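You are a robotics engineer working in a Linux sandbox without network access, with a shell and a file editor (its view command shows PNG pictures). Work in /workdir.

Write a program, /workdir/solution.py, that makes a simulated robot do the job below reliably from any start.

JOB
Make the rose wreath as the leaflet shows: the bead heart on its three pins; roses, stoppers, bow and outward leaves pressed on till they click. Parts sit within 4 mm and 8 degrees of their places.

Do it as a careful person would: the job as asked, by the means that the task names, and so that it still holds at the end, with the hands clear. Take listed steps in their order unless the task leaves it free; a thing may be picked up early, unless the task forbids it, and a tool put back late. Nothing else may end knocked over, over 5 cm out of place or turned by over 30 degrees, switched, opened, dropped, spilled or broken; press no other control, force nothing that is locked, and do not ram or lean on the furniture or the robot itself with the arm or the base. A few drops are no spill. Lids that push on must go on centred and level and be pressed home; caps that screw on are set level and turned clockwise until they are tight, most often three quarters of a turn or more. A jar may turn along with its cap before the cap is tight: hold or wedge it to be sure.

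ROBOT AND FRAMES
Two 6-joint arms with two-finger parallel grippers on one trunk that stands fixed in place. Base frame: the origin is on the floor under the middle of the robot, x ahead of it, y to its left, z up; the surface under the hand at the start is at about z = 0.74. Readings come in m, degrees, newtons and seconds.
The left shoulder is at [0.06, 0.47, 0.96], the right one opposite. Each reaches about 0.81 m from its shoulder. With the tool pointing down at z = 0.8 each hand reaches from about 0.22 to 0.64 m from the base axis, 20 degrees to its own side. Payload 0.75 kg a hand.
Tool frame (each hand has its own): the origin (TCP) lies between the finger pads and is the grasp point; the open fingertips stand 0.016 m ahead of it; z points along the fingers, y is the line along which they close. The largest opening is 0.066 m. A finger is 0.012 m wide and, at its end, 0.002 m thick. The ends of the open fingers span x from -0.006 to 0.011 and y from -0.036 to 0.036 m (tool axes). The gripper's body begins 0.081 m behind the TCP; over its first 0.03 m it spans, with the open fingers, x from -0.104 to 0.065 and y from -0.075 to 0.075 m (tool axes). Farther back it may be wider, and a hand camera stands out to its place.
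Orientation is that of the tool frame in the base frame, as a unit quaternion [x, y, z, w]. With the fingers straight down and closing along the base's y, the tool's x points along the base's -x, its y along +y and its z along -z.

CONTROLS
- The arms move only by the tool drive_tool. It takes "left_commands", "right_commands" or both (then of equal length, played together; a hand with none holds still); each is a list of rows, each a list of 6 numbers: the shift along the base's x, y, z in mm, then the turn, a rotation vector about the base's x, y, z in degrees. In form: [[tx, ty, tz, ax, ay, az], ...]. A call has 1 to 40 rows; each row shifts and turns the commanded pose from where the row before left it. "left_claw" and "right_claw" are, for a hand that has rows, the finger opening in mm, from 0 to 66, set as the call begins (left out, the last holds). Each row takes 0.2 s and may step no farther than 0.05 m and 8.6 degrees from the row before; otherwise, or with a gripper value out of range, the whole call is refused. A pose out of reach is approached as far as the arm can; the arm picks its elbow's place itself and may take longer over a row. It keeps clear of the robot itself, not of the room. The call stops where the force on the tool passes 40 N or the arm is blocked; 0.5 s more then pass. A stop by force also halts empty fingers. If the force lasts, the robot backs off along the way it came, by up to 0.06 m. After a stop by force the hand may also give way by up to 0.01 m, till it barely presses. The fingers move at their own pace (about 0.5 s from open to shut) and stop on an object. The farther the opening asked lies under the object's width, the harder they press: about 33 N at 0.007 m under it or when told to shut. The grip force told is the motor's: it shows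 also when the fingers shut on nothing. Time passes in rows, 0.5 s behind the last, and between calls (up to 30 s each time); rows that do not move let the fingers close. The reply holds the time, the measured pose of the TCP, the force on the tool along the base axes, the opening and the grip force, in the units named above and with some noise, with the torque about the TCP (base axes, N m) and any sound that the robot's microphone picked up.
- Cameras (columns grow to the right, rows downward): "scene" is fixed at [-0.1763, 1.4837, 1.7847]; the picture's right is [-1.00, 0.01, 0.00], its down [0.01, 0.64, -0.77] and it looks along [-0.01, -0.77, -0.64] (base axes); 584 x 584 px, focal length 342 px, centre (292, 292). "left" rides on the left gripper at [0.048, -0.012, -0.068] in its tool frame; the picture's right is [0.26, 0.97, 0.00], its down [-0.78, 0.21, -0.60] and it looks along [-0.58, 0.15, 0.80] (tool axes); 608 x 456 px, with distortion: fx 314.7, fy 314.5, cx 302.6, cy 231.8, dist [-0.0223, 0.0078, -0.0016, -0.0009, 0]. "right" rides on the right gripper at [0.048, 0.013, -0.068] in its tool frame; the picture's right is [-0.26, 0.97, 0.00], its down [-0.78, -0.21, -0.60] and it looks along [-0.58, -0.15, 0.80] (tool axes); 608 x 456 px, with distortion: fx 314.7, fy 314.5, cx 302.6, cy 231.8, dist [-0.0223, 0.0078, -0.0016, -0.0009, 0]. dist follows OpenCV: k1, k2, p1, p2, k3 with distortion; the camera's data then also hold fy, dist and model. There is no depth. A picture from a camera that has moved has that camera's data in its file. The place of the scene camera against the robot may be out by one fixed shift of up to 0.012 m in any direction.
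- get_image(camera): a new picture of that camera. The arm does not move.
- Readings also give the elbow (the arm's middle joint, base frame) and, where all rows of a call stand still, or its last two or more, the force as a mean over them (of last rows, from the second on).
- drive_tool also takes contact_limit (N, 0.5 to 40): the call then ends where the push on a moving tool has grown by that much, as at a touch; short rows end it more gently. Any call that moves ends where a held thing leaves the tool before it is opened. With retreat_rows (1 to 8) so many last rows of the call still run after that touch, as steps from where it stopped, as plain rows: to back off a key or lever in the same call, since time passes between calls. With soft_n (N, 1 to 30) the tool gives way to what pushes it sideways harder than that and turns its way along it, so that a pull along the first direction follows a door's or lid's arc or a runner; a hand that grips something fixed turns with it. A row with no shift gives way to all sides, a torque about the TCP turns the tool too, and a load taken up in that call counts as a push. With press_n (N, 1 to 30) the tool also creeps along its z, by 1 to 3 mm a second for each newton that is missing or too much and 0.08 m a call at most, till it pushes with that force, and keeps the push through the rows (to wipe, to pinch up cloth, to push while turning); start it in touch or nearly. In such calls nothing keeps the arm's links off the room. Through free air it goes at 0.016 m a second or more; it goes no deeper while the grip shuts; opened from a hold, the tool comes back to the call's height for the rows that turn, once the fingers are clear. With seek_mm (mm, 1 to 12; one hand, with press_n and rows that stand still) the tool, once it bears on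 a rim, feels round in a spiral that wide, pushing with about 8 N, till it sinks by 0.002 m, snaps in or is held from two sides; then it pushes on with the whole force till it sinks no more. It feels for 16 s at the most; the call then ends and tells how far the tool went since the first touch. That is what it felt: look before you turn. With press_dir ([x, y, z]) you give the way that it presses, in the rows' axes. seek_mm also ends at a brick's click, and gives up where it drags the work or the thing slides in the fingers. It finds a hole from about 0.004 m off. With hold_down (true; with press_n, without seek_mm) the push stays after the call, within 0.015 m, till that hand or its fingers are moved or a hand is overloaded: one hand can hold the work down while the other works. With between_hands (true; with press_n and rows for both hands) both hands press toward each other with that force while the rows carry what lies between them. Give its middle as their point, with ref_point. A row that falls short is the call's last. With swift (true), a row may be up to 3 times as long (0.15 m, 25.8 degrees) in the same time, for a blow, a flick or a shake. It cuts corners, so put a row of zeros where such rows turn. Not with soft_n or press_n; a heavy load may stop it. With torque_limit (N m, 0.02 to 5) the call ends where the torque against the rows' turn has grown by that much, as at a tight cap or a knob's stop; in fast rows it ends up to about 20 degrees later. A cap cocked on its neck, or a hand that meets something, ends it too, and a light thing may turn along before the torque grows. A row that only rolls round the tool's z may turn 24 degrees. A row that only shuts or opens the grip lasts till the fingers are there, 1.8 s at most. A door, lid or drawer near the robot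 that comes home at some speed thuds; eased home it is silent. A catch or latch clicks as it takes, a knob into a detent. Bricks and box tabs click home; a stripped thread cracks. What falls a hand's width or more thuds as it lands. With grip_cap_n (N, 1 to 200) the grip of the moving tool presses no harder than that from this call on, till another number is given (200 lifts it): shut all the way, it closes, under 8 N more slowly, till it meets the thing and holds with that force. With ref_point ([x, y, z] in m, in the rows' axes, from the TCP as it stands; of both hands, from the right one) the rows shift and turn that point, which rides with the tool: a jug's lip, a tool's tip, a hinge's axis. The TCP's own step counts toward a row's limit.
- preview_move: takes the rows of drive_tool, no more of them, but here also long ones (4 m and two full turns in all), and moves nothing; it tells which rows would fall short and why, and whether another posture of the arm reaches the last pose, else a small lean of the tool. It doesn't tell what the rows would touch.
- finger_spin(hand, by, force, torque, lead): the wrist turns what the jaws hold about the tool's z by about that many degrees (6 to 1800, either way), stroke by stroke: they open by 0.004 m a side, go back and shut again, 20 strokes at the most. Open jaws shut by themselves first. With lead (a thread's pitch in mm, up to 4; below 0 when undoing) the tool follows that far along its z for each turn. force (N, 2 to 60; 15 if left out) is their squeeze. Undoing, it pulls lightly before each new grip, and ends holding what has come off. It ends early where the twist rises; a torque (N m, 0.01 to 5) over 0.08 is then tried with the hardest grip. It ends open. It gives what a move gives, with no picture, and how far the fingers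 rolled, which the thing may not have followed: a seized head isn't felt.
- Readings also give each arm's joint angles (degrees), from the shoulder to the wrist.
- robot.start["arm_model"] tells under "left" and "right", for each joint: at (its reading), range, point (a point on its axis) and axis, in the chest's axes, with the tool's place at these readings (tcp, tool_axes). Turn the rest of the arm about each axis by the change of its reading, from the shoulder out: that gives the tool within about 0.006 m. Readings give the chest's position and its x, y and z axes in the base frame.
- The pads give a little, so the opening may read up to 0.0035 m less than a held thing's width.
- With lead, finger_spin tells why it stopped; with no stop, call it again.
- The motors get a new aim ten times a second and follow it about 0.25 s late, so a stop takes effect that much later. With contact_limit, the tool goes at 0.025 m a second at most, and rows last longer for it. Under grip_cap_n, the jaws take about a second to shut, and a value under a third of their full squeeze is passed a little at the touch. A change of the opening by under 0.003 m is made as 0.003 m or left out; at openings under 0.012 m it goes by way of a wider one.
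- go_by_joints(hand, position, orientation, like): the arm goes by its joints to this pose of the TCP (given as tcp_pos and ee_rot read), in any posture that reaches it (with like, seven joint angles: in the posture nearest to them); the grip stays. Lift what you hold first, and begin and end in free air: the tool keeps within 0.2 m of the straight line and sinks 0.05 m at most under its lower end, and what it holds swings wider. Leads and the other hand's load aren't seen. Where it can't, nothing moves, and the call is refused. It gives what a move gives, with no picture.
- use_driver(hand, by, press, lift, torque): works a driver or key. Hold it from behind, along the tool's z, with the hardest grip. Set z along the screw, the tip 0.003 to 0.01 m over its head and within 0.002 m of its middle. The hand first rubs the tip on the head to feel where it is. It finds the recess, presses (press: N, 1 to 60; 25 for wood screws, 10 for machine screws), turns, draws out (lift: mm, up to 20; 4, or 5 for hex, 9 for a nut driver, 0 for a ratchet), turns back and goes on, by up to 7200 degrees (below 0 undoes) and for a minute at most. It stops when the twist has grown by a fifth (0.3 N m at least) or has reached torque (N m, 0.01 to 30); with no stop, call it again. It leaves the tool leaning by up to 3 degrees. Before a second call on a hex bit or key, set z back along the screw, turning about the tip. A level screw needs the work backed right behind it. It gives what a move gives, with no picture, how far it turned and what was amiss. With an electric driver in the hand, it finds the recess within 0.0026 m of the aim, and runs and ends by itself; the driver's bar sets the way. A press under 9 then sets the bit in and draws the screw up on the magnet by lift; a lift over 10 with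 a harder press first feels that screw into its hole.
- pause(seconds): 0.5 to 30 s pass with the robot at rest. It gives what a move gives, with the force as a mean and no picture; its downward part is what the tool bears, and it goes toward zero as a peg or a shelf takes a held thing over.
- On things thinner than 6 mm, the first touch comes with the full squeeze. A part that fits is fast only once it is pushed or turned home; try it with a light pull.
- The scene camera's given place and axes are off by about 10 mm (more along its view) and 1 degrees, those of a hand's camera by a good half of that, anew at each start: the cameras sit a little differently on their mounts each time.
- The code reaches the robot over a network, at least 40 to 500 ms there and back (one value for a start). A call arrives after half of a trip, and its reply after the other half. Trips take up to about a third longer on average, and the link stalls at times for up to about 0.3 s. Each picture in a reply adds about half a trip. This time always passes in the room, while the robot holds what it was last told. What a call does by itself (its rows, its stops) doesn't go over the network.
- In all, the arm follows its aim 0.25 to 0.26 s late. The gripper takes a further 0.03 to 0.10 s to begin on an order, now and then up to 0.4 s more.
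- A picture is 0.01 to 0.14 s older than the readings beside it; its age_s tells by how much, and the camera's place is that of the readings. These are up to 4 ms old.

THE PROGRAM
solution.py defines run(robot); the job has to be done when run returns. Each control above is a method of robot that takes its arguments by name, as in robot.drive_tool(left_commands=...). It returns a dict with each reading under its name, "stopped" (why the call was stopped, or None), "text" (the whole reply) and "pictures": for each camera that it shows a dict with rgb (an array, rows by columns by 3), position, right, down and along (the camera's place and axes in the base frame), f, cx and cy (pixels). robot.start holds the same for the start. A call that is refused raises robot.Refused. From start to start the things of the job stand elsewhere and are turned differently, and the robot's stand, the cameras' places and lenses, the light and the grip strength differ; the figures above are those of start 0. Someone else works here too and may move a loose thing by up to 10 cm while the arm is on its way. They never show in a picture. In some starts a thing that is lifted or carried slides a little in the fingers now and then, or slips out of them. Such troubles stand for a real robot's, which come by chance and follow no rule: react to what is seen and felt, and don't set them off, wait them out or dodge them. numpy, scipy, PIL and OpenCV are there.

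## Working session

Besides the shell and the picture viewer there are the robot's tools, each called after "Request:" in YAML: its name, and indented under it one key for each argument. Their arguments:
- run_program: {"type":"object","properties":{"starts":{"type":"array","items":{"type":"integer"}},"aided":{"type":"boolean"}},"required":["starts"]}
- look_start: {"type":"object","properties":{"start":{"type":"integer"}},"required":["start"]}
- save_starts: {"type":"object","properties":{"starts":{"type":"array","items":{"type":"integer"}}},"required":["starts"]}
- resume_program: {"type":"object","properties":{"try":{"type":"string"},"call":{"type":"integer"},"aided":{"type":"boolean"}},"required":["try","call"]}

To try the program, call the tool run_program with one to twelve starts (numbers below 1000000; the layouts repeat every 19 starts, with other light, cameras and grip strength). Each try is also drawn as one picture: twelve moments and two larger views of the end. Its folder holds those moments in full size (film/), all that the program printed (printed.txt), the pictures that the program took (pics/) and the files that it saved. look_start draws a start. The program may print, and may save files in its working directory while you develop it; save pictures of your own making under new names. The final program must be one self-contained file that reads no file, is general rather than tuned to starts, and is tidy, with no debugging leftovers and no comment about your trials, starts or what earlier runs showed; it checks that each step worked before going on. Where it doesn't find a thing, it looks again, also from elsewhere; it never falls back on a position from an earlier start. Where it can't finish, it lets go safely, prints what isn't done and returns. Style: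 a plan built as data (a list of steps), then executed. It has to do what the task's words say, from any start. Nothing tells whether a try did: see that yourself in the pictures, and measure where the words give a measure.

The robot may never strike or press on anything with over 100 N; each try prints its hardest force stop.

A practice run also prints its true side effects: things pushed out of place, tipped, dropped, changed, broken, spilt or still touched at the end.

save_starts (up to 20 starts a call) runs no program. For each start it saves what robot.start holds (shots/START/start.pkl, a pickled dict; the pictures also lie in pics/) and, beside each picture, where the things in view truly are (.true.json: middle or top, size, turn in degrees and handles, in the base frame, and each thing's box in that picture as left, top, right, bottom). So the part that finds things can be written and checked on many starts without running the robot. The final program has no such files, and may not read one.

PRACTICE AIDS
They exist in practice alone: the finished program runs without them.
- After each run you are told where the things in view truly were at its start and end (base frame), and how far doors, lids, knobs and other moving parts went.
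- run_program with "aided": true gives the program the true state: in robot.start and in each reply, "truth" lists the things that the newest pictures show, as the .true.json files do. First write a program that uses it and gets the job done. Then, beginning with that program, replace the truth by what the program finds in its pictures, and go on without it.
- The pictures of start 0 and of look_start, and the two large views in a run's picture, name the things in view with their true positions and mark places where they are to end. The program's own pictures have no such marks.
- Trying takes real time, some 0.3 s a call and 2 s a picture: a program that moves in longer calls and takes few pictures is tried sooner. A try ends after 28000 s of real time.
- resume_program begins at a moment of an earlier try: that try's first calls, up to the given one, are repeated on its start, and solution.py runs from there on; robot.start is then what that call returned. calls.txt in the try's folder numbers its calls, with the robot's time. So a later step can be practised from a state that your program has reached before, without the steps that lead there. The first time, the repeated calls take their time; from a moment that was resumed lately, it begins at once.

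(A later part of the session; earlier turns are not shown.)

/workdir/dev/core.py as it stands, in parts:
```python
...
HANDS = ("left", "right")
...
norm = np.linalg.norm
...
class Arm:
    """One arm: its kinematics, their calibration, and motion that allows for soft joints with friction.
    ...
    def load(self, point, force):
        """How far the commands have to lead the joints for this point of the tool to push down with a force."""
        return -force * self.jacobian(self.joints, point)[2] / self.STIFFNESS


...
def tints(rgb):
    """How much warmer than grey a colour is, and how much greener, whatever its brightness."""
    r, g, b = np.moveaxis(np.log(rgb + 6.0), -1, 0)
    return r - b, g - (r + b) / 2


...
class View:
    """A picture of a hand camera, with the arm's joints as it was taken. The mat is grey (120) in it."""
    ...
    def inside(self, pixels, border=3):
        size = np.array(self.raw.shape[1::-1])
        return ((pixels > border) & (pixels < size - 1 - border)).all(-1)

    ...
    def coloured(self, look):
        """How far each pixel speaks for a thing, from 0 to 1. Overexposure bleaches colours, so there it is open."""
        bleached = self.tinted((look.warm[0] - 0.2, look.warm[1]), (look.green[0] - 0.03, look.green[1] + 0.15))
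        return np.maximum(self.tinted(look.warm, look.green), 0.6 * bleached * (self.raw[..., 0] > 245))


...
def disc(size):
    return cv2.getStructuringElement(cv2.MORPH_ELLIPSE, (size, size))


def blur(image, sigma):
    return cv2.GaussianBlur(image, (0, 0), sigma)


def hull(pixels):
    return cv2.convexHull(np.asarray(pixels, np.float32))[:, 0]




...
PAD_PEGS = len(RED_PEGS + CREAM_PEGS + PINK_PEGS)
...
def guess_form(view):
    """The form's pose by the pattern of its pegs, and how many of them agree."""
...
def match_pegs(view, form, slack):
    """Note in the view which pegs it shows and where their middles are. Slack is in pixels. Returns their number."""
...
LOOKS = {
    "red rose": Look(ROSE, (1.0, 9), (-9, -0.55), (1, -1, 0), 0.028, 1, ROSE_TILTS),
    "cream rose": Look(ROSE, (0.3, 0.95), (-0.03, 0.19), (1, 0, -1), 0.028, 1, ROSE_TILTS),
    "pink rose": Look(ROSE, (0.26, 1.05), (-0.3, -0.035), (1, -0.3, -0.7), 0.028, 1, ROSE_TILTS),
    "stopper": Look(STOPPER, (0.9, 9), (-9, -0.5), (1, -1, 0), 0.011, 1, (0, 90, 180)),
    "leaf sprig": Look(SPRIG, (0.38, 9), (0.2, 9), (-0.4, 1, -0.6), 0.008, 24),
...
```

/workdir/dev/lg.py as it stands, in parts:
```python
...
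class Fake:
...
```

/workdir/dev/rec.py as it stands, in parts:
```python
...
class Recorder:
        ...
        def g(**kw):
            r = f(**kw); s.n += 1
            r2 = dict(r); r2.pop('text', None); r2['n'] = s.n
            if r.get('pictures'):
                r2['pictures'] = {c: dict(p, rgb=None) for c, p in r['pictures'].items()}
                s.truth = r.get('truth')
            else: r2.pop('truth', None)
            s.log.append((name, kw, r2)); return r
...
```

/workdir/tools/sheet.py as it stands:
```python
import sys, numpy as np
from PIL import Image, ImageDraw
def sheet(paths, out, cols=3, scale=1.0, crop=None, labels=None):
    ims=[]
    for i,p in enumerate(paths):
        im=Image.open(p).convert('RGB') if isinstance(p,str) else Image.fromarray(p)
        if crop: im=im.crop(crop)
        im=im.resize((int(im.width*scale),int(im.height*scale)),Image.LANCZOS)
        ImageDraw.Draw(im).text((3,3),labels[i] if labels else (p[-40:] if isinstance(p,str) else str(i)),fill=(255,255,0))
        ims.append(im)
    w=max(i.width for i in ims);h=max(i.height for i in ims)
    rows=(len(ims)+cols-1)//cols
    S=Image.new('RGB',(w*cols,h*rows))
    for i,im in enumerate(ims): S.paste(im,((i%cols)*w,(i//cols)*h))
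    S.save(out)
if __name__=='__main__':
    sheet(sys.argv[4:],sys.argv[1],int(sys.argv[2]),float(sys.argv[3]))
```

```bash
cd /workdir; cat src/a_base.py src/e_shapes.py src/f_find.py; ls shots | tr '\n' ' '
```

```text
import contextlib
import functools
import itertools
from collections import Counter, namedtuple

import cv2
import numpy as np
from scipy.ndimage import map_coordinates
from scipy.optimize import least_squares
from scipy.spatial import ConvexHull
from scipy.spatial.transform import Rotation

TABLE = 0.74
HANDS = ("left", "right")
inv = np.linalg.inv
norm = np.linalg.norm
rad = np.radians


class Trouble(Exception):
    """A step did not go as planned."""


FAULTS = (Trouble, ValueError, cv2.error)  # the last two come of a picture that shows nothing of what is fitted to it


# ---------------------------------------------------------------- poses

def rot_about(axis, angle):
    i, j = (axis + 1) % 3, (axis + 2) % 3
    m = np.zeros(np.shape(angle) + (3, 3))
    m[..., axis, axis] = 1
    m[..., i, i] = m[..., j, j] = np.cos(angle)
    m[..., j, i], m[..., i, j] = np.sin(angle), -np.sin(angle)
    return m


rot_x, rot_y, rot_z = (functools.partial(rot_about, axis) for axis in range(3))


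def frame(rot=np.eye(3), pos=(0, 0, 0)):
    m = np.zeros(rot.shape[:-2] + (4, 4))
    m[..., :3, :3], m[..., :3, 3], m[..., 3, 3] = rot, pos, 1
    return m


def twist(v):
    """The pose with shift v[:3] and rotation vector v[3:]."""
    return frame(cv2.Rodrigues(np.array(v[3:6], float))[0], v[:3])


def turn_between(a, b):
    """Rotation vector, in base axes, that turns pose a into pose b."""
    return Rotation.from_matrix(b[:3, :3] @ a[:3, :3].T).as_rotvec()


def distance(a, b):
    return norm(a[:3, 3] - b[:3, 3])


def level(x, y, z, yaw):
    return frame(rot_z(yaw), (x, y, z))


def shifted(m, d):
    return frame(m[:3, :3], m[:3, 3] + d)


def raised(m, dz):
    return shifted(m, (0, 0, dz))


def apply(m, points):
    return np.asarray(points) @ m[:3, :3].T + m[:3, 3]


def yaw_of(m):
    return np.arctan2(m[1, 0] - m[0, 1], m[0, 0] + m[1, 1])


def tool_pose(pos, heading, lean, roll=0.0):
    """Fingers down, the camera looking along heading, the fingertips swung that way by lean and sideways by roll."""
    return frame(rot_z(heading) @ rot_y(np.pi - lean) @ rot_x(roll), pos)


def box(xs, ys, zs):
    """The points of a grid, from millimetres."""
    return np.array(list(itertools.product(xs, ys, zs))) / 1000


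def circle(radius, z=0.0, n=24):
    a = np.arange(n) * 2 * np.pi / n
    return np.c_[radius * np.cos(a), radius * np.sin(a), np.full(n, z)]
def say(*a):  #dbg
    print(*[np.round(x, 2).tolist() if isinstance(x, (float, np.floating, np.ndarray)) else x for x in a])  #dbg
def note(tag, **kw):  #dbg
    if NOTES: NOTES[0](tag, **kw)  #dbg
NOTES = []  #dbg
# ---------------------------------------------------------------- shapes
# A shape is a list of convex pieces, each given by its corners. A part's frame lies at the mouth of its socket.

def corners(text):
    """Lists of points from millimetres: points are parted by commas, lists by semicolons."""
    return [np.array([point.split() for point in piece.split(",")], float) / 1000 for piece in text.split(";")]


def lathe(*rings):
    return np.vstack([circle(radius / 1000, z / 1000, 16) for radius, z in rings])


def both_sides(*pieces):
    return [piece * (1, side, 1) for piece in pieces for side in (1, -1)]


def squashed(pieces, across, ratio):
    """The shape as the fingers flatten it along a direction."""
    return [piece + np.outer(piece @ across, across) * (ratio - 1) for piece in pieces]


PETALS = corners("""
    18.8 19.1 21.8, 11.8 23.9 22.4, 6.7 28.7 21.6, 2.9 29.7 22.7, -1.4 28 25, -6.1 22.8 25.5;
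    17 -20.1 26.2, 23 -16.2 23.1, 25.8 -14 24, 27.7 -11 25.7, 27.8 -7.1 26.8, 24.8 -1.3 25.9;
    -2.9 -20.7 29.3, 5.7 -20.2 35.6, 10.2 -23.6 27.3, 13.9 -23 27.6, 19.2 -18.7 25.6, 19 -14 27.8;
    -23 -1.1 27.1, -21 -7.3 29.1, -18.5 -12.3 28.9, -21.3 -15.2 20.2, -18.6 -18.4 21.7, -11 -19.7 21.1;
    -5.5 24.8 30.1, -12.4 25.5 25.6, -16.4 23.7 24.5, -16.3 15.7 33.4, -20.9 13.5 26.9, -23.9 6.9 28.5;
    -20 14.8 26, -23 9.9 27.7, -24.1 5 30.7, -24.5 0.4 22.5, -22.1 -5.5 27.1, -20.5 -11.9 26.8;
    20.4 -9.4 33.6, 21.3 -8.3 33.6, 26.9 -1.1 29.7, 27.1 2.1 28.4, 25.6 5 29.4, 21.8 10.6 27.2;
    20.2 6 29.6, 22.2 9.6 27.9, 18.2 20.2 21.6, 17.1 17.5 27.3, 9 19.5 34.8, 6.5 21.5 30.6;
    -18.6 -14.7 27.4, -14.7 -21.4 29.5, -12.2 -23.4 30.9, -8.6 -23.9 31.8, -3.4 -22.7 32.4, 2 -20.3 32.3;
    -11.3 16.7 36.2, -17 18.8 29.1, -23 10.3 26.7, -24.7 3.6 30.4, -18.8 -1 33.2, -17.7 -7.4 31.9;
    -1.4 -17.8 36.4, 4.3 -22 31.4, 10.2 -22.4 31.5, 14.7 -16.4 36.8, 17.3 -12.1 36.2, 17.6 -5.9 36.6;
    11.9 17.5 36.8, 6.6 20.4 32.5, -0.6 21.4 32.5, -9.5 25.5 28.1, -12.1 19.7 32.2, -12.4 13.1 34.8""")
BLOOM = [lathe((15.2, 13.1), (19.9, 22)), lathe((10, 30), (15.4, 38.5), (8.5, 42))]
ROSE = [np.vstack([petal, petal.mean(0) * (0.2, 0.2, 0) + (0, 0, 0.0142)]) for petal in PETALS] + BLOOM
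CALYX, CALYX_TINTS = [lathe((10.5, 0), (14.5, 9))], ((0.1, 9), (0.19, 9))
STOPPER = [lathe((7, 0), (8.7, 2.9), (8.7, 14.5), (6.6, 18.7))]
SPRIG = [lathe((8, 0), (8, 16.4), (5.1, 19))] + corners("""
    4.8 2.6 4.5, 8.3 13.6 6.4, 13.7 20.8 9.5, 22.1 25 8, 31 25.3 6, 41.6 22.8 5.6, 47.6 19.2 3, 45.1 13.6 5.6,
    37.9 6.2 8.9, 29.6 1.1 11.5, 21.5 -2.5 6.3, 13.3 -2.8 6;
    4.4 -2.8 4.4, 13.4 3.1 5.9, 21.7 3.9 6, 32.4 3.9 9, 40.2 -3.1 5.8, 45.8 -12.1 5.3, 47.6 -19.3 2.9, 41.3 -21.7 5.8,
    29.3 -21.4 9.5, 21.2 -19.4 8.1, 14.5 -16.1 6.6, 9 -11.1 4.2""")
BOW = [lathe((8.8, 0), (8.8, 17.9), (5.9, 20.7))] + both_sides(*corners("""
    3 6.5 9.9, -2 5 8.5, 3 7 7, -2 7 7, 11 42 9, -15 42 10, 10.9 39 15.5, -15 40 15, 11.5 38 4, -15 38 6, 7.2 25 14,
    -9.5 24 15, 7 26 3.5, -7 27 3.5;
    -5 1 4, -3.1 5.7 3.7, -39.9 30.2 3.5, -35.3 18.8 5.8;
    -5.1 -1.4 5.3, -3 4 4, -36.8 19.4 4.7, -46.3 11.1 2.5"""))
BEAD_LINE, = corners("""
    -103.6 0, -94.9 11.7, -84 22.2, -73.2 32.6, -62.4 42.9, -51.5 53.4, -40.6 63.8, -29.7 74.2, -18.8 84.7, -8 95,
    2.9 105.5, 14.2 115.5, 26.8 123.5, 40.9 128.5, 55.6 130.7, 70.6 129.6, 84.9 125.2, 98.1 118.1, 109.4 108.1,
    118.4 96.2, 124.8 82.7, 127.9 68, 127.9 53.1, 125 38.2, 118.7 24.5, 109.8 12.5, 102.4 0""")
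BEAD_MIDDLES = np.array([(x, y, 0.009) for x, y in np.vstack([BEAD_LINE, BEAD_LINE[-2:0:-1] * (1, -1)])])
BEAD = lathe(*[(7.2 * np.cos(a), 7.2 * np.sin(a)) for a in rad([-72, -36, 0, 36, 72])])
BEADS = [BEAD + middle for middle in BEAD_MIDDLES]
FORM_LINE, = corners("""
    -141 0, -136.1 7.2, -88.9 51.9, -43.5 96, 5.5 142.9, 15 151.4, 34.1 162.2, 59.8 168.4, 89.7 166.1, 117.9 154,
    138.9 134.8, 152.1 112.9, 159.1 85.8, 157.3 56.8, 150.4 40.1, 138.3 11, 133.7 0""")
FORM = both_sides(np.array([(x, y, z) for z in (0.0062, 0.0206) for x, y in FORM_LINE]))

# How a thing looks: its shape, the ranges of its tints, the mix of red, green and blue in which it stands out,
# the height of its widest level, in how many turns it is looked for, and the tilts at which it can come to rest.
Look = namedtuple("Look", "pieces warm green mix plane turns tilts", defaults=[(0,)])
ROSE_TILTS = (0, 62, 98, 136, 180)
LOOKS = {
    "red rose": Look(ROSE, (1.0, 9), (-9, -0.55), (1, -1, 0), 0.028, 1, ROSE_TILTS),
    "cream rose": Look(ROSE, (0.3, 0.95), (-0.03, 0.19), (1, 0, -1), 0.028, 1, ROSE_TILTS),
    "pink rose": Look(ROSE, (0.26, 1.05), (-0.3, -0.035), (1, -0.3, -0.7), 0.028, 1, ROSE_TILTS),
    "stopper": Look(STOPPER, (0.9, 9), (-9, -0.5), (1, -1, 0), 0.011, 1, (0, 90, 180)),
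    "leaf sprig": Look(SPRIG, (0.38, 9), (0.2, 9), (-0.4, 1, -0.6), 0.008, 24),
    "bow": Look(BOW, (0.45, 0.9), (-0.52, -0.27), (1, -1, 0), 0.007, 36),
    "bead heart": Look(BEADS, (0.2, 0.6), (-0.06, 0.09), (1, 0, -0.6), 0.009, 120),
    "form": Look(FORM, (0.28, 9), (-9, 9), (1, 0, -1), 0.018, 72),
}


# ---------------------------------------------------------------- finding things

CELL = 0.002
Fit = namedtuple("Fit", "pose quality seen")
ON_BENCH = np.array([0.01, 0.01, 1e-5, 1e-4, 1e-4, 0.3])


class Area:
    """A rectangle of the bench, as a grid of cells: rows along x, columns along y."""

    def __init__(self, low, high):
        self.low = np.array(low[:2], float)
        self.points = np.stack(np.meshgrid(*[np.arange(a, b, CELL) for a, b in zip(self.low, high)], indexing="ij"), -1)

    @classmethod
    def around(cls, pos, reach):
        return cls(pos[:2] - reach, pos[:2] + reach)

    def plan(self, views, images, height):
        """The images of the views laid on a level plane: their sum, and how many show each cell."""
        total, count = np.zeros((2, *self.points.shape[:2]), np.float32)
        for view, image in zip(views, images):
            eye = view.camera[:3, 3]
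            reach = 1.6 * (eye[2] - TABLE - height)
            (i, k), (j, m) = self.cells([eye - reach, eye + reach])
            if i < k and j < m:
                points = self.points[i:k + 1, j:m + 1]
                pixels = view.project(np.dstack([points, np.full(points.shape[:2], TABLE + height)]))
                near = norm(points - eye[:2], axis=2) < reach
                seen = near & view.inside(pixels) & (sample(view.hidden, pixels) == 0)
                total[i:k + 1, j:m + 1] += sample(image, pixels) * seen
                count[i:k + 1, j:m + 1] += seen
        return total, count

    def cells(self, points):
        index = np.round((np.asarray(points)[..., :2] - self.low) / CELL).astype(int)
        return tuple(np.moveaxis(np.clip(index, 0, np.array(self.points.shape[:2]) - 1), -1, 0))


def footprint(pieces, yaw):
    half = int(max(norm(piece[:, :2], axis=1).max() for piece in pieces) / CELL) + 8
    mask = np.zeros((2 * half + 1,) * 2, np.uint8)
    for piece in pieces:
        cells = hull((piece @ rot_z(yaw).T)[:, 1::-1] / CELL + half)
        cv2.fillConvexPoly(mask, np.round(cells * 16).astype(np.int32), 1, shift=4)
    return mask


@functools.cache
def stencils(kind):
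    """For each turn of a thing, weights that add up its footprint and take off a band around it."""
    look, result = LOOKS[kind], []
    for yaw in np.arange(look.turns) * 2 * np.pi / look.turns:
        inner = footprint(look.pieces, yaw)
        band = cv2.dilate(inner, disc(13)) - cv2.dilate(inner, disc(3))
        result.append((yaw, (inner / inner.sum() - band / band.sum()).astype(np.float32)))
    return result


def best_matches(area, evidence, patterns, least):
    """Poses at which one of the patterns matches the evidence best, with their scores, the best first."""
    if evidence.max() <= 0:
        return []
    score, yaws = np.full(evidence.shape, -1.0, np.float32), np.zeros(evidence.shape)
    for yaw, pattern in patterns:
        match = cv2.filter2D(evidence.astype(np.float32), -1, pattern, borderType=cv2.BORDER_CONSTANT)
        yaws[match > score] = yaw
        score = np.maximum(score, match)
    peaks = np.argwhere((score > least) & (score == cv2.dilate(score, disc(15))))
    found = [(score[i, j], level(*area.points[i, j], TABLE, yaws[i, j])) for i, j in peaks]
    return sorted(found, key=lambda match: -match[0])


def spot(views, kind, area, least):
    """Rough poses of upright things of this kind, by colour and footprint."""
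    look = LOOKS[kind]
    total, count = area.plan(views, [view.coloured(look) - 0.5 for view in views], look.plane)
    return best_matches(area, total / np.maximum(count, 1), stencils(kind), least)


def resting(kind, rot):
    """The pose in which a part with this turn touches the plane z = 0, with its middle over the origin."""
    pieces = LOOKS[kind].pieces
    points = np.vstack(CALYX + BLOOM if pieces is ROSE else pieces) @ rot.T
    return frame(rot, -np.r_[points.mean(0)[:2], points[:, 2].min()])


def lying(views, kind, point):
    """How a round part rests near a point of the bench, upright or not, and how well its colours bear that out."""
    look, results = LOOKS[kind], []
    middle, shifts = point + (0, 0, look.plane), Area.around(np.zeros(2), 0.044).points @ np.eye(2, 3)
    layers = [(view, view.project(middle + shifts) - view.project(middle), 2 * view.coloured(look) - 1,
               4 * view.tinted(*CALYX_TINTS) - 2) for view in views]
    for tilt in look.tilts:
        for yaw in rad(np.arange(0, 360, 8 if tilt % 180 else 360)):
            pose = level(*point, yaw) @ resting(kind, rot_x(rad(tilt)))
            score, area = np.zeros(shifts.shape[:2]), 1e-9
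            for view, moves, coloured, green in layers:
                body, calyx = view.cover(look.pieces, pose), view.cover(CALYX if look.pieces is ROSE else [], pose)
                if apply(inv(pose), view.camera[:3, 3])[2] > 0:
                    calyx &= 1 - body
                scale = norm(view.camera[:3, 3] - middle) ** 2
                area += (body & (1 - view.hidden)).sum() * scale
                for mask, evidence in ((body & (1 - calyx), coloured), (calyx, green)):
                    x, y, w, h = cv2.boundingRect(mask)
                    if w:
                        stamp = np.float32(mask[y:y + h, x:x + w])
                        sums = cv2.filter2D(evidence * (1 - view.hidden), -1, stamp, anchor=(0, 0))
                        score += sample(sums, moves + (x, y)) * scale
            results.append((score.max(), area, shifted(pose, shifts.reshape(-1, 3)[score.argmax()])))
    score, area, pose = max(results, key=lambda result: result[0])
    return pose, score / area


def lying_stopper(views, point):
    """How a stopper rests at a point: its outline tells the axis, and the dark mouth which end is which."""
    sights, results = [Sight(view, STOPPER, LOOKS["stopper"].mix) for view in views], []
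    for tilt, yaw in [(0, 0), (180, 0)] + [(90, yaw) for yaw in range(0, 360, 30)]:
        pivot = level(*point[:2], TABLE, rad(yaw))
        pose, score, _ = fit(sights, pivot @ resting("stopper", rot_x(rad(tilt))), ON_BENCH, (8, 5, 3, 3), pivot)
        for view in views:
            eye, red = apply(inv(pose), view.camera[:3, 3]), blur(view.rgb[..., 0], 0.5) + 1
            mouth, rim = (sample(red, view.project(apply(pose, circle(radius, n=12)))) for radius in (0.001, 0.0055))
            score += 0.3 * max(-eye[2] / norm(eye) - 0.25, 0) * (0.8 - mouth.min() / np.median(rim))
        results.append((score, pose))
    return max(results, key=lambda result: result[0])[1]


class Sight:
    """A shape as one view shows it. It finds the edges of the picture next to the shape's outline."""

    def __init__(self, view, pieces, mix, hidden=0, weight=1.0):
        self.view, self.pieces, self.weight = view, pieces, weight
        self.image = blur(view.rgb @ np.float32(mix), 0.7)
        self.hidden = view.hidden | hidden

    def outline(self, pose):
        """Points of the outline that are in sight, with their pixels and normals."""
        view, points, normals = self.view, [], []
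        mask = np.zeros(self.image.shape, np.uint8)
        for piece in self.pieces:
            pixels = view.project(apply(pose, piece))
            a = cv2.convexHull(pixels.astype(np.float32), returnPoints=False)[:, 0]
            b = np.roll(a, -1)
            cv2.fillConvexPoly(mask, np.round(pixels[a] * 16).astype(np.int32), 1, shift=4)
            edges = pixels[b] - pixels[a]
            lengths = norm(edges, axis=1)
            ends = np.cumsum(lengths)
            along = np.arange(1.5, ends[-1], max(3, ends[-1] / 400))
            i = np.searchsorted(ends, along)
            share = ((ends[i] - along) / lengths[i])[:, None]
            points.append(piece[a[i]] * share + piece[b[i]] * (1 - share))
            normals.append(edges[i, ::-1] * (1, -1) / lengths[i, None])
        points, normals = apply(pose, np.vstack(points)), np.vstack(normals)
        pixels = view.project(points)
        seen = view.inside(pixels, 6) & (sample(mask, pixels + 2.2 * normals) == 0)
        seen &= sample(self.hidden, pixels + 3 * normals) + sample(self.hidden, pixels - 3 * normals) == 0
        return points[seen], pixels[seen], normals[seen]

    def gaps(self, pixels, normals, reach):
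        """How far outward the picture's edge lies from each pixel, and whether there is one within reach."""
        steps = np.arange(-reach - 2, reach + 2.1, 0.5)
        profile = sample(self.image, pixels[:, None] + steps[:, None] * normals[:, None])
        fall, steps = profile[:, :-4] - profile[:, 4:], steps[2:-2]
        best = (fall * np.exp(-0.5 * (steps / reach) ** 2)).argmax(1)
        top = fall[np.arange(len(fall)), best]
        weights = np.clip(fall - 0.5 * top[:, None], 0, None) * (abs(steps - steps[best, None]) <= 2.5)
        return weights @ steps / (weights.sum(1) + 1e-9), (top > 3.5) & (abs(steps[best]) < reach)


def fit(sights, pose, spread=ON_BENCH, reaches=(12, 8, 5, 3, 3), pivot=None):
    """Move a pose till the outlines lie on the pictures' edges.

    Spread tells how far it is likely to be off along and about the axes of the pivot (its own frame if none)."""
    pivot = pose if pivot is None else pivot
    rest, x = inv(pivot) @ pose, np.zeros(6)
    for reach in reaches:
        rows, misses, hits = [np.eye(6)], [-x], []
        for sight in sights:
            points, pixels, normals = sight.outline(pose)
            gaps, found = sight.gaps(pixels, normals, reach)
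            slopes = np.stack([((sight.view.project(points + d * 1e-5) - pixels) * normals).sum(1) * 1e5
                               for d in pivot[:3, :3].T], 1)
            levers = (points - pivot[:3, 3]) @ pivot[:3, :3] - x[:3] * spread[:3]
            weights = found * sight.weight / 2 / np.hypot(1, gaps / (0.25 * reach + 0.3))
            rows.append(np.c_[slopes, np.cross(levers, slopes)] * spread * weights[:, None])
            misses.append(gaps * weights)
            hits.append(found * np.exp(-0.5 * (gaps / 1.6) ** 2))
        x = x + np.linalg.lstsq(np.vstack(rows), np.concatenate(misses), rcond=None)[0]
        pose = pivot @ twist(x * spread) @ rest
    hits = np.concatenate(hits)
    return Fit(pose, hits.sum() / (len(hits) + 2), len(hits))


def best_fit(results):
    return max(results, key=lambda result: result.quality)


def fit_turned(sights, pose, spread=ON_BENCH):
    """Like fit, for a shape whose turn about its axis is unknown."""
    pose = fit(sights, pose, spread * (1, 1, 1, 1, 1, 1e-3), (16, 12, 12)).pose
    tries = [fit(sights, pose @ level(0, 0, 0, yaw), spread, (8, 4)) for yaw in rad(np.arange(0, 360, 10))]
    tries.sort(key=lambda result: -result.quality)
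    return best_fit(fit(sights, result.pose, spread, (6, 4, 3)) for result in tries[:4])


def texture(view):
    grey = np.log(blur(view.rgb.sum(2), 1.0) + 20)
    detail = grey - blur(grey, 5)
    return np.clip(128 + 50 * detail / np.sqrt(blur(detail ** 2, 7) + 0.02 ** 2), 0, 255).astype(np.uint8)


def follow_texture(before, pieces, grip, now, spread, pivot):
    """Where a held part is in the tool's frame now, by how its markings have moved since the view before."""
    mask = cv2.erode(before.cover(pieces, before.tool @ grip) & (1 - before.fingers), disc(15))
    images = texture(before), texture(now)
    old = cv2.goodFeaturesToTrack(images[0], 90, 0.02, 7, mask=mask, blockSize=7)
    if old is None or len(old) < 12:
        return Fit(grip, 0.0, 0)
    new, found, _ = cv2.calcOpticalFlowPyrLK(*images, old, None, winSize=(19, 19), maxLevel=2)
    to_part = inv(before.tool @ grip)
    eye, rays = apply(to_part, before.camera[:3, 3]), before.rays(old[:, 0]) @ to_part[:3, :3].T
    faces = ConvexHull(np.vstack(pieces)).equations
    slopes = rays @ faces[:, :3].T
    depths = np.where(slopes < 0, -(faces[:, :3] @ eye + faces[:, 3]) / np.minimum(slopes, -1e-9), 0).max(1) + 0.002
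    points = apply(inv(pivot) @ grip, eye + rays * depths[:, None])

    def misses(x):
        return (now.project(apply(now.tool @ pivot @ twist(x * spread), points)) - new[:, 0]) * found

    x = np.zeros(6)
    for scale in (6.0, 1.0):
        x = least_squares(lambda x: np.r_[misses(x).ravel() / 1.5, x], x, loss="cauchy", f_scale=scale).x
    agreeing = (norm(misses(x), axis=1) < 1.5) & (found[:, 0] > 0)
    return Fit(pivot @ twist(x * spread) @ inv(pivot) @ grip, agreeing.mean(), len(old))


0 1 10 11 12 13 14 15 16 17 18 2 3 4 5 6 7 8 9 
```

Request:
save_starts:
  starts: [1000,1001,1002,1003,1004,1005,1006,1007,1008,1009,1010,1011,1012,1013,1014,1015,1016,1017,1018,93]

```text
shots/1000: start.pkl, pics/000_scene.true.json, pics/000_right.true.json, pics/000_left.true.json
shots/1001: start.pkl, pics/000_scene.true.json, pics/000_right.true.json, pics/000_left.true.json
shots/1002: start.pkl, pics/000_scene.true.json, pics/000_right.true.json, pics/000_left.true.json
shots/1003: start.pkl, pics/000_scene.true.json, pics/000_right.true.json, pics/000_left.true.json
shots/1004: start.pkl, pics/000_scene.true.json, pics/000_right.true.json, pics/000_left.true.json
shots/1005: start.pkl, pics/000_scene.true.json, pics/000_right.true.json, pics/000_left.true.json
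shots/1006: start.pkl, pics/000_scene.true.json, pics/000_right.true.json, pics/000_left.true.json
shots/1007: start.pkl, pics/000_scene.true.json, pics/000_right.true.json, pics/000_left.true.json
shots/1008: start.pkl, pics/000_scene.true.json, pics/000_right.true.json, pics/000_left.true.json
shots/1009: start.pkl, pics/000_scene.true.json, pics/000_right.true.json, pics/000_left.true.json
shots/1010: start.pkl, pics/000_scene.true.json, pics/000_right.true.json, pics/000_left.true.json
shots/1011: start.pkl, pics/000_scene.true.json, pics/000_right.true.json, pics/000_left.true.json
shots/1012: start.pkl, pics/000_scene.true.json, pics/000_right.true.json, pics/000_left.true.json
shots/1013: start.pkl, pics/000_scene.true.json, pics/000_right.true.json, pics/000_left.true.json
shots/1014: start.pkl, pics/000_scene.true.json, pics/000_right.true.json, pics/000_left.true.json
shots/1015: start.pkl, pics/000_scene.true.json, pics/000_right.true.json, pics/000_left.true.json
shots/1016: start.pkl, pics/000_scene.true.json, pics/000_right.true.json, pics/000_left.true.json
shots/1017: start.pkl, pics/000_scene.true.json, pics/000_right.true.json, pics/000_left.true.json
shots/1018: start.pkl, pics/000_scene.true.json, pics/000_right.true.json, pics/000_left.true.json
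shots/93: start.pkl, pics/000_scene.true.json, pics/000_right.true.json, pics/000_left.true.json
```

Request:
save_starts:
  starts: [1019,1020,1021,1022,1023,1024,1025,1026,1027,1028,1029,1030,1031,1032,1033,1034,1035,1036,1037,1038]

```text
shots/1019: start.pkl, pics/000_scene.true.json, pics/000_right.true.json, pics/000_left.true.json
shots/1020: start.pkl, pics/000_scene.true.json, pics/000_right.true.json, pics/000_left.true.json
shots/1021: start.pkl, pics/000_scene.true.json, pics/000_right.true.json, pics/000_left.true.json
shots/1022: start.pkl, pics/000_scene.true.json, pics/000_right.true.json, pics/000_left.true.json
shots/1023: start.pkl, pics/000_scene.true.json, pics/000_right.true.json, pics/000_left.true.json
shots/1024: start.pkl, pics/000_scene.true.json, pics/000_right.true.json, pics/000_left.true.json
shots/1025: start.pkl, pics/000_scene.true.json, pics/000_right.true.json, pics/000_left.true.json
shots/1026: start.pkl, pics/000_scene.true.json, pics/000_right.true.json, pics/000_left.true.json
shots/1027: start.pkl, pics/000_scene.true.json, pics/000_right.true.json, pics/000_left.true.json
shots/1028: start.pkl, pics/000_scene.true.json, pics/000_right.true.json, pics/000_left.true.json
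shots/1029: start.pkl, pics/000_scene.true.json, pics/000_right.true.json, pics/000_left.true.json
shots/1030: start.pkl, pics/000_scene.true.json, pics/000_right.true.json, pics/000_left.true.json
shots/1031: start.pkl, pics/000_scene.true.json, pics/000_right.true.json, pics/000_left.true.json
shots/1032: start.pkl, pics/000_scene.true.json, pics/000_right.true.json, pics/000_left.true.json
shots/1033: start.pkl, pics/000_scene.true.json, pics/000_right.true.json, pics/000_left.true.json
shots/1034: start.pkl, pics/000_scene.true.json, pics/000_right.true.json, pics/000_left.true.json
shots/1035: start.pkl, pics/000_scene.true.json, pics/000_right.true.json, pics/000_left.true.json
shots/1036: start.pkl, pics/000_scene.true.json, pics/000_right.true.json, pics/000_left.true.json
shots/1037: start.pkl, pics/000_scene.true.json, pics/000_right.true.json, pics/000_left.true.json
shots/1038: start.pkl, pics/000_scene.true.json, pics/000_right.true.json, pics/000_left.true.json
```

Request:
save_starts:
  starts: [1039,1040,1041,1042,1043,1044,1045,1046,1047,1048,1049,1050,1051,1052,1053,1054,1055,1056,1057,1058]

```text
shots/1039: start.pkl, pics/000_scene.true.json, pics/000_right.true.json, pics/000_left.true.json
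shots/1040: start.pkl, pics/000_scene.true.json, pics/000_right.true.json, pics/000_left.true.json
shots/1041: start.pkl, pics/000_scene.true.json, pics/000_right.true.json, pics/000_left.true.json
shots/1042: start.pkl, pics/000_scene.true.json, pics/000_right.true.json, pics/000_left.true.json
shots/1043: start.pkl, pics/000_scene.true.json, pics/000_right.true.json, pics/000_left.true.json
shots/1044: start.pkl, pics/000_scene.true.json, pics/000_right.true.json, pics/000_left.true.json
shots/1045: start.pkl, pics/000_scene.true.json, pics/000_right.true.json, pics/000_left.true.json
shots/1046: start.pkl, pics/000_scene.true.json, pics/000_right.true.json, pics/000_left.true.json
shots/1047: start.pkl, pics/000_scene.true.json, pics/000_right.true.json, pics/000_left.true.json
shots/1048: start.pkl, pics/000_scene.true.json, pics/000_right.true.json, pics/000_left.true.json
shots/1049: start.pkl, pics/000_scene.true.json, pics/000_right.true.json, pics/000_left.true.json
shots/1050: start.pkl, pics/000_scene.true.json, pics/000_right.true.json, pics/000_left.true.json
shots/1051: start.pkl, pics/000_scene.true.json, pics/000_right.true.json, pics/000_left.true.json
shots/1052: start.pkl, pics/000_scene.true.json, pics/000_right.true.json, pics/000_left.true.json
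shots/1053: start.pkl, pics/000_scene.true.json, pics/000_right.true.json, pics/000_left.true.json
shots/1054: start.pkl, pics/000_scene.true.json, pics/000_right.true.json, pics/000_left.true.json
shots/1055: start.pkl, pics/000_scene.true.json, pics/000_right.true.json, pics/000_left.true.json
shots/1056: start.pkl, pics/000_scene.true.json, pics/000_right.true.json, pics/000_left.true.json
shots/1057: start.pkl, pics/000_scene.true.json, pics/000_right.true.json, pics/000_left.true.json
shots/1058: start.pkl, pics/000_scene.true.json, pics/000_right.true.json, pics/000_left.true.json
```

Request:
save_starts:
  starts: [1059,1060,1061,1062,1063,1064,1065,1066,1067,1068,1069,1070,1071,1072,1073,1074,1075,1076,1077,1078]

```text
shots/1059: start.pkl, pics/000_scene.true.json, pics/000_right.true.json, pics/000_left.true.json
shots/1060: start.pkl, pics/000_scene.true.json, pics/000_right.true.json, pics/000_left.true.json
shots/1061: start.pkl, pics/000_scene.true.json, pics/000_right.true.json, pics/000_left.true.json
shots/1062: start.pkl, pics/000_scene.true.json, pics/000_right.true.json, pics/000_left.true.json
shots/1063: start.pkl, pics/000_scene.true.json, pics/000_right.true.json, pics/000_left.true.json
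shots/1064: start.pkl, pics/000_scene.true.json, pics/000_right.true.json, pics/000_left.true.json
shots/1065: start.pkl, pics/000_scene.true.json, pics/000_right.true.json, pics/000_left.true.json
shots/1066: start.pkl, pics/000_scene.true.json, pics/000_right.true.json, pics/000_left.true.json
shots/1067: start.pkl, pics/000_scene.true.json, pics/000_right.true.json, pics/000_left.true.json
shots/1068: start.pkl, pics/000_scene.true.json, pics/000_right.true.json, pics/000_left.true.json
shots/1069: start.pkl, pics/000_scene.true.json, pics/000_right.true.json, pics/000_left.true.json
shots/1070: start.pkl, pics/000_scene.true.json, pics/000_right.true.json, pics/000_left.true.json
shots/1071: start.pkl, pics/000_scene.true.json, pics/000_right.true.json, pics/000_left.true.json
shots/1072: start.pkl, pics/000_scene.true.json, pics/000_right.true.json, pics/000_left.true.json
shots/1073: start.pkl, pics/000_scene.true.json, pics/000_right.true.json, pics/000_left.true.json
shots/1074: start.pkl, pics/000_scene.true.json, pics/000_right.true.json, pics/000_left.true.json
shots/1075: start.pkl, pics/000_scene.true.json, pics/000_right.true.json, pics/000_left.true.json
shots/1076: start.pkl, pics/000_scene.true.json, pics/000_right.true.json, pics/000_left.true.json
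shots/1077: start.pkl, pics/000_scene.true.json, pics/000_right.true.json, pics/000_left.true.json
shots/1078: start.pkl, pics/000_scene.true.json, pics/000_right.true.json, pics/000_left.true.json
```

Request:
save_starts:
  starts: [1079,1080,1081,1082,1083,1084,1085,1086,1087,1088,1089,1090,1091,1092,1093,1094,1095,1096,1097,1098]

```text
shots/1079: start.pkl, pics/000_scene.true.json, pics/000_right.true.json, pics/000_left.true.json
shots/1080: start.pkl, pics/000_scene.true.json, pics/000_right.true.json, pics/000_left.true.json
shots/1081: start.pkl, pics/000_scene.true.json, pics/000_right.true.json, pics/000_left.true.json
shots/1082: start.pkl, pics/000_scene.true.json, pics/000_right.true.json, pics/000_left.true.json
shots/1083: start.pkl, pics/000_scene.true.json, pics/000_right.true.json, pics/000_left.true.json
shots/1084: start.pkl, pics/000_scene.true.json, pics/000_right.true.json, pics/000_left.true.json
shots/1085: start.pkl, pics/000_scene.true.json, pics/000_right.true.json, pics/000_left.true.json
shots/1086: start.pkl, pics/000_scene.true.json, pics/000_right.true.json, pics/000_left.true.json
shots/1087: start.pkl, pics/000_scene.true.json, pics/000_right.true.json, pics/000_left.true.json
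shots/1088: start.pkl, pics/000_scene.true.json, pics/000_right.true.json, pics/000_left.true.json
shots/1089: start.pkl, pics/000_scene.true.json, pics/000_right.true.json, pics/000_left.true.json
shots/1090: start.pkl, pics/000_scene.true.json, pics/000_right.true.json, pics/000_left.true.json
shots/1091: start.pkl, pics/000_scene.true.json, pics/000_right.true.json, pics/000_left.true.json
shots/1092: start.pkl, pics/000_scene.true.json, pics/000_right.true.json, pics/000_left.true.json
shots/1093: start.pkl, pics/000_scene.true.json, pics/000_right.true.json, pics/000_left.true.json
shots/1094: start.pkl, pics/000_scene.true.json, pics/000_right.true.json, pics/000_left.true.json
shots/1095: start.pkl, pics/000_scene.true.json, pics/000_right.true.json, pics/000_left.true.json
shots/1096: start.pkl, pics/000_scene.true.json, pics/000_right.true.json, pics/000_left.true.json
shots/1097: start.pkl, pics/000_scene.true.json, pics/000_right.true.json, pics/000_left.true.json
shots/1098: start.pkl, pics/000_scene.true.json, pics/000_right.true.json, pics/000_left.true.json
```

```bash
cd /workdir; python3 -c "
import json
t=json.load(open('shots/93/pics/000_left.true.json'));print(str(t)[:900])"; ls runs | wc -l; df -h /workdir | tail -1; nproc
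```

```text
{'time_s': 0.0, 'things': [{'name': 'pegged heart form', 'centre': [0.392, 0.07, 0.762], 'size': [0.339, 0.302, 0.044], 'yaw': -90.0, 'tilt': 0, 'foot_top_z': [0.74, 0.784], 'box': [133, -3, 434, 250]}, {'name': 'leaf sprig', 'centre': [0.252, 0.306, 0.75], 'size': [0.047, 0.055, 0.019], 'yaw': -65.0, 'tilt': 0, 'foot_top_z': [0.74, 0.759], 'box': [550, -2, 612, 66]}, {'name': 'leaf sprig', 'centre': [0.269, 0.201, 0.75], 'size': [0.047, 0.055, 0.019], 'yaw': -103.0, 'tilt': 0, 'foot_top_z': [0.74, 0.759], 'box': [434, -3, 499, 58]}, {'name': 'leaf sprig', 'centre': [0.55, 0.437, 0.75], 'size': [0.047, 0.055, 0.019], 'yaw': 133.0, 'tilt': 0, 'foot_top_z': [0.74, 0.759]}, {'name': 'leaf sprig', 'centre': [0.598, 0.177, 0.75], 'size': [0.047, 0.055, 0.019], 'yaw': -179.0, 'tilt': 0, 'foot_top_z': [0.74, 0.759], 'box': [318, 261, 360, 288]}, {'name': 'eyelet bead heart', 'centre': [0.345, 0
131
/dev/vda        252G   12G   70G  15% /
2
```

```bash
cd /workdir; cat > /tmp/col.py <<'E'
import sys,json;sys.path.insert(0,'/workdir/dev')
from lg import *
from collections import defaultdict
NAMES={'red rose':'red rose','cream rose':'cream rose','pink rose':'pink rose','leaf sprig':'leaf sprig','bow':'bow','stopper':'stopper','bead heart':'bead heart','heart form':'form'}
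R=[]
for d in sorted(glob.glob('shots/*'),key=lambda s:int(s.split('/')[1])):
    st=pickle.load(open(d+'/start.pkl','rb'));S=int(d.split('/')[1])
    for h in HANDS:
        a=Arm(Fake(st),h);v=View(a,st['pictures'][h]);T=json.load(open(f'{d}/pics/000_{h}.true.json'))['things']
        sm=blur(v.rgb,0.9);w,g=tints(sm);rec=dict(S=S,h=h,mat=a.mat_colour,guess=guess_form(v)[1],k=defaultdict(list))
        for t in T:
            k=[NAMES[n] for n in NAMES if n in t['name']]
            if not k or 'box' not in t: continue
            k=k[0];x0,y0,x1,y1=t['box']
            if k=='form':
                m=np.zeros(w.shape,bool);m[max(y0,0):y1,max(x0,0):x1]=1;m&=(v.fingers==0)&(w>0.25)&(sm.max(2)>60)
                if m.sum()>3000: rec['k']['form'].append((np.median(w[m]),np.median(g[m]),0,m.sum()))
                continue
            if k=='bead heart' or x0<0 or y0<0 or x1>607 or y1>455 or v.fingers[y0:y1,x0:x1].mean()>0.02: continue
            m=np.zeros(w.shape,np.uint8);cv2.ellipse(m,((x0+x1)//2,(y0+y1)//2),(int((x1-x0)*.3),int((y1-y0)*.3)),0,0,360,1,-1);m=(m>0)&(w>0.15)
            if m.sum()>30: rec['k'][k].append((np.median(w[m]),np.median(g[m]),(v.coloured(LOOKS[k])[m]>0.5).mean(),m.sum()))
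        R.append(rec)
pickle.dump(R,open('/tmp/col.pkl','wb'))
for k in LOOKS:
    L=[(r['S'],r['h'][0],*np.median(r['k'][k],0)) for r in R if r['k'][k]]
    if not L: continue
    A=np.array([l[2:] for l in L]);print(k,len(L),LOOKS[k].warm,LOOKS[k].green,'warm',np.percentile(A[:,0],[0,3,50,97,100]).round(2),'green',np.percentile(A[:,1],[0,3,50,97,100]).round(2))
    print('    worst',[(l[0],l[1],round(float(l[2]),2),round(float(l[3]),2),round(float(l[4]),2)) for l in sorted(L,key=lambda l:l[4] if k!='form' else l[2])[:6]], [l[2:5] for l in L if l[0]==93])
print([(r['S'],round(r['guess'],1)) for r in R if r['h']=='left' and r['guess']<6])
E
python3 /tmp/col.py 2>&1 | sed 's/np.float[0-9]*//g' | cut -c1-420
```

```text
stopper 11 (0.9, 9) (-9, -0.5) warm [1.23 1.23 1.27 1.3  1.31] green [-0.77 -0.77 -0.75 -0.69 -0.68]
    worst [(1027, 'l', 1.23, -0.68, 0.92), (1020, 'l', 1.25, -0.71, 0.98), (1084, 'l', 1.29, -0.75, 0.99), (1004, 'l', 1.28, -0.77, 1.0), (1014, 'l', 1.27, -0.76, 1.0), (1017, 'l', 1.26, -0.72, 1.0)] []
leaf sprig 99 (0.38, 9) (0.2, 9) warm [0.37 0.76 0.83 0.89 0.94] green [0.27 0.32 0.35 0.39 0.41]
    worst [(1023, 'l', 0.37, 0.27, 0.44), (1094, 'l', 0.82, 0.35, 0.85), (16, 'l', 0.89, 0.37, 0.89), (1027, 'l', 0.77, 0.32, 0.91), (1086, 'l', 0.83, 0.35, 0.91), (1028, 'l', 0.8, 0.33, 0.91)] [((0.8704298734664917), (0.3637568950653076), (0.9337349397590361))]
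form 234 (0.28, 9) (-9, 9) warm [0.42 0.43 0.47 0.54 0.58] green [-0.05 -0.05 -0.04 -0.01 -0.  ]
    worst [(1001, 'r', 0.42, -0.04, 0.0), (1014, 'r', 0.43, -0.05, 0.0), (1018, 'r', 0.43, -0.05, 0.0), (7, 'r', 0.43, -0.05, 0.0), (1, 'r', 0.43, -0.04, 0.0), (1054, 'r', 0.43, -0.05, 0.0)] [((0.4806404113769531), (-0.04560565948486328), (0.0)), ((0.4533390998840332), (-0.039630889892578125), (0.0))]
[(0, (2.8)), (2, (4.9)), (3, (3.8)), (5, (5.3)), (6, (4.0)), (7, (2.4)), (11, (5.6)), (14, (4.3)), (93, (3.7)), (1000, (5.1)), (1005, (2.8)), (1008, (2.9)), (1010, (3.1)), (1015, (3.0)), (1017, (2.9)), (1018, (2.8)), (1019, (2.9)), (1020, (2.9)), (1024, (3.0)), (1026, (5.4)), (1027, (2.9)), (1028, (3.9)), (1031, (3.8)), (1032, (5.4)), (1033, (5.4)), (1038, (3.7)), (1040, (5.9)), (1044, (4.8)), (1045, (4.1)), (1046, (
```

```bash
cd /workdir; cat > /tmp/g2.py <<'E'
import sys,json;sys.path.insert(0,'/workdir/dev')
from lg import *
import core
def spots_all(view):
    smooth = blur(view.rgb, 0.8)
    red = smooth[..., 0]
    G = cv2.morphologyEx(smooth, cv2.MORPH_CLOSE, disc(23));ground=G[...,0]
    count, labels, boxes, middles = cv2.connectedComponentsWithStats(np.uint8((red < 0.62 * ground) & (ground > 45)))
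    spots = []
    for i in range(1, count):
        x, y, w, h, area = boxes[i]
        if not 12 < area < 1200 or max(w, h) > 75 or not view.inside(np.array([[x, y], [x + w, y + h]]), 1).all():
            continue
        own = labels[y:y + h, x:x + w] == i
        r, g, b = smooth[y:y + h, x:x + w][own].mean(0);R,GG,B=G[y:y + h, x:x + w][own].mean(0)
        if area > 0.8 * cv2.contourArea(hull(np.argwhere(own))):
            spots.append((*middles[i], area,g/r,b/g,GG/R,B/GG,r/R))
    return np.reshape(spots, (-1, 8))
out=[];names=set()
for d in sorted(glob.glob('shots/*'),key=lambda s:int(s.split('/')[1])):
    st=pickle.load(open(d+'/start.pkl','rb'));S=int(d.split('/')[1])
    for h in HANDS:
        a=Arm(Fake(st),h);v=View(a,st['pictures'][h]);T=json.load(open(f'{d}/pics/000_{h}.true.json'))['things'];names|={t['name'] for t in T}
        sp=spots_all(v)
        core.green_spots=lambda view:sp[(sp[:,3]>0.76)&(sp[:,4]<0.9)&(sp[:,3]/sp[:,5]>1.03),:3]
        form,score=core.guess_form(v)
        if score>=6 and core.match_pegs(v,form,40)>=5:
            d2=norm(sp[:,None,:2]-v.peg_pixels,axis=2);ispeg=d2.min(1)<3;pad=ispeg&(v.pegs[d2.argmin(1)]<PAD_PEGS)
            out.append((S,h,score,sp[pad],sp[ispeg&~pad],sp[~ispeg]))
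pickle.dump(out,open('/tmp/g2.pkl','wb'));print(names,len(out))
P=np.array([[o[0],*np.median(o[3][:,3:],0)] for o in out]);o=P[np.argsort(P[:,1])];print(o[:10].round(2));print(np.percentile(P[:,1:],[0,5,50,95,100],axis=0).round(2))
for nm,i in(('pad',3),('rim',4),('other',5)):
    A=np.vstack([o[i] for o in out]);rel=A[:,3]/A[:,5];print(nm,len(A),'rel',np.percentile(rel,[1,5,25,50,75,95]).round(2))
    for t in (lambda:(A[:,3]>0.85),lambda:(A[:,3]>0.78),lambda:(A[:,3]>0.78)&(rel>1.05),lambda:(rel>1.05),lambda:(rel>1.04)&(A[:,3]>0.76)): print('   ',((A[:,4]<0.9)&t()).sum()/len(out))
E
python3 /tmp/g2.py 2>&1 | cut -c1-400
```

```text
{'red silk rose', 'pegged heart form', 'cream silk rose', 'leaf sprig', 'red stopper', 'pink silk rose', 'eyelet bead heart'} 143
[[1060.      0.81    0.69    0.77    0.84    0.48]
 [1082.      0.81    0.67    0.76    0.83    0.46]
 [1027.      0.81    0.69    0.76    0.83    0.48]
 [1069.      0.81    0.67    0.76    0.83    0.45]
 [1015.      0.82    0.66    0.76    0.83    0.46]
 [1017.      0.82    0.64    0.76    0.83    0.45]
 [1075.      0.82    0.68    0.74    0.83    0.46]
 [1018.      0.82    0.67    0.76    0.83    0.45]
 [1078.      0.82    0.67    0.76    0.83    0.46]
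 [1053.      0.82    0.68    0.75    0.85    0.44]]
[[0.81 0.57 0.74 0.82 0.39]
 [0.82 0.59 0.75 0.83 0.4 ]
 [0.85 0.63 0.76 0.83 0.43]
 [0.89 0.68 0.76 0.84 0.46]
 [0.9  0.69 0.77 0.85 0.48]]
pad 1329 rel [1.05 1.07 1.11 1.13 1.15 1.18]
    4.664335664335664
    9.293706293706293
    9.23076923076923
    9.23076923076923
    9.272727272727273
rim 366 rel [1.03 1.04 1.09 1.15 1.19 1.22]
    2.3426573426573425
    2.5594405594405596
    2.3566433566433567
    2.3566433566433567
    2.5034965034965033
other 6531 rel [0.35 0.73 0.96 0.99 1.01 1.33]
    19.846153846153847
    23.02097902097902
    4.993006993006993
    4.993006993006993
    5.461538461538462
```

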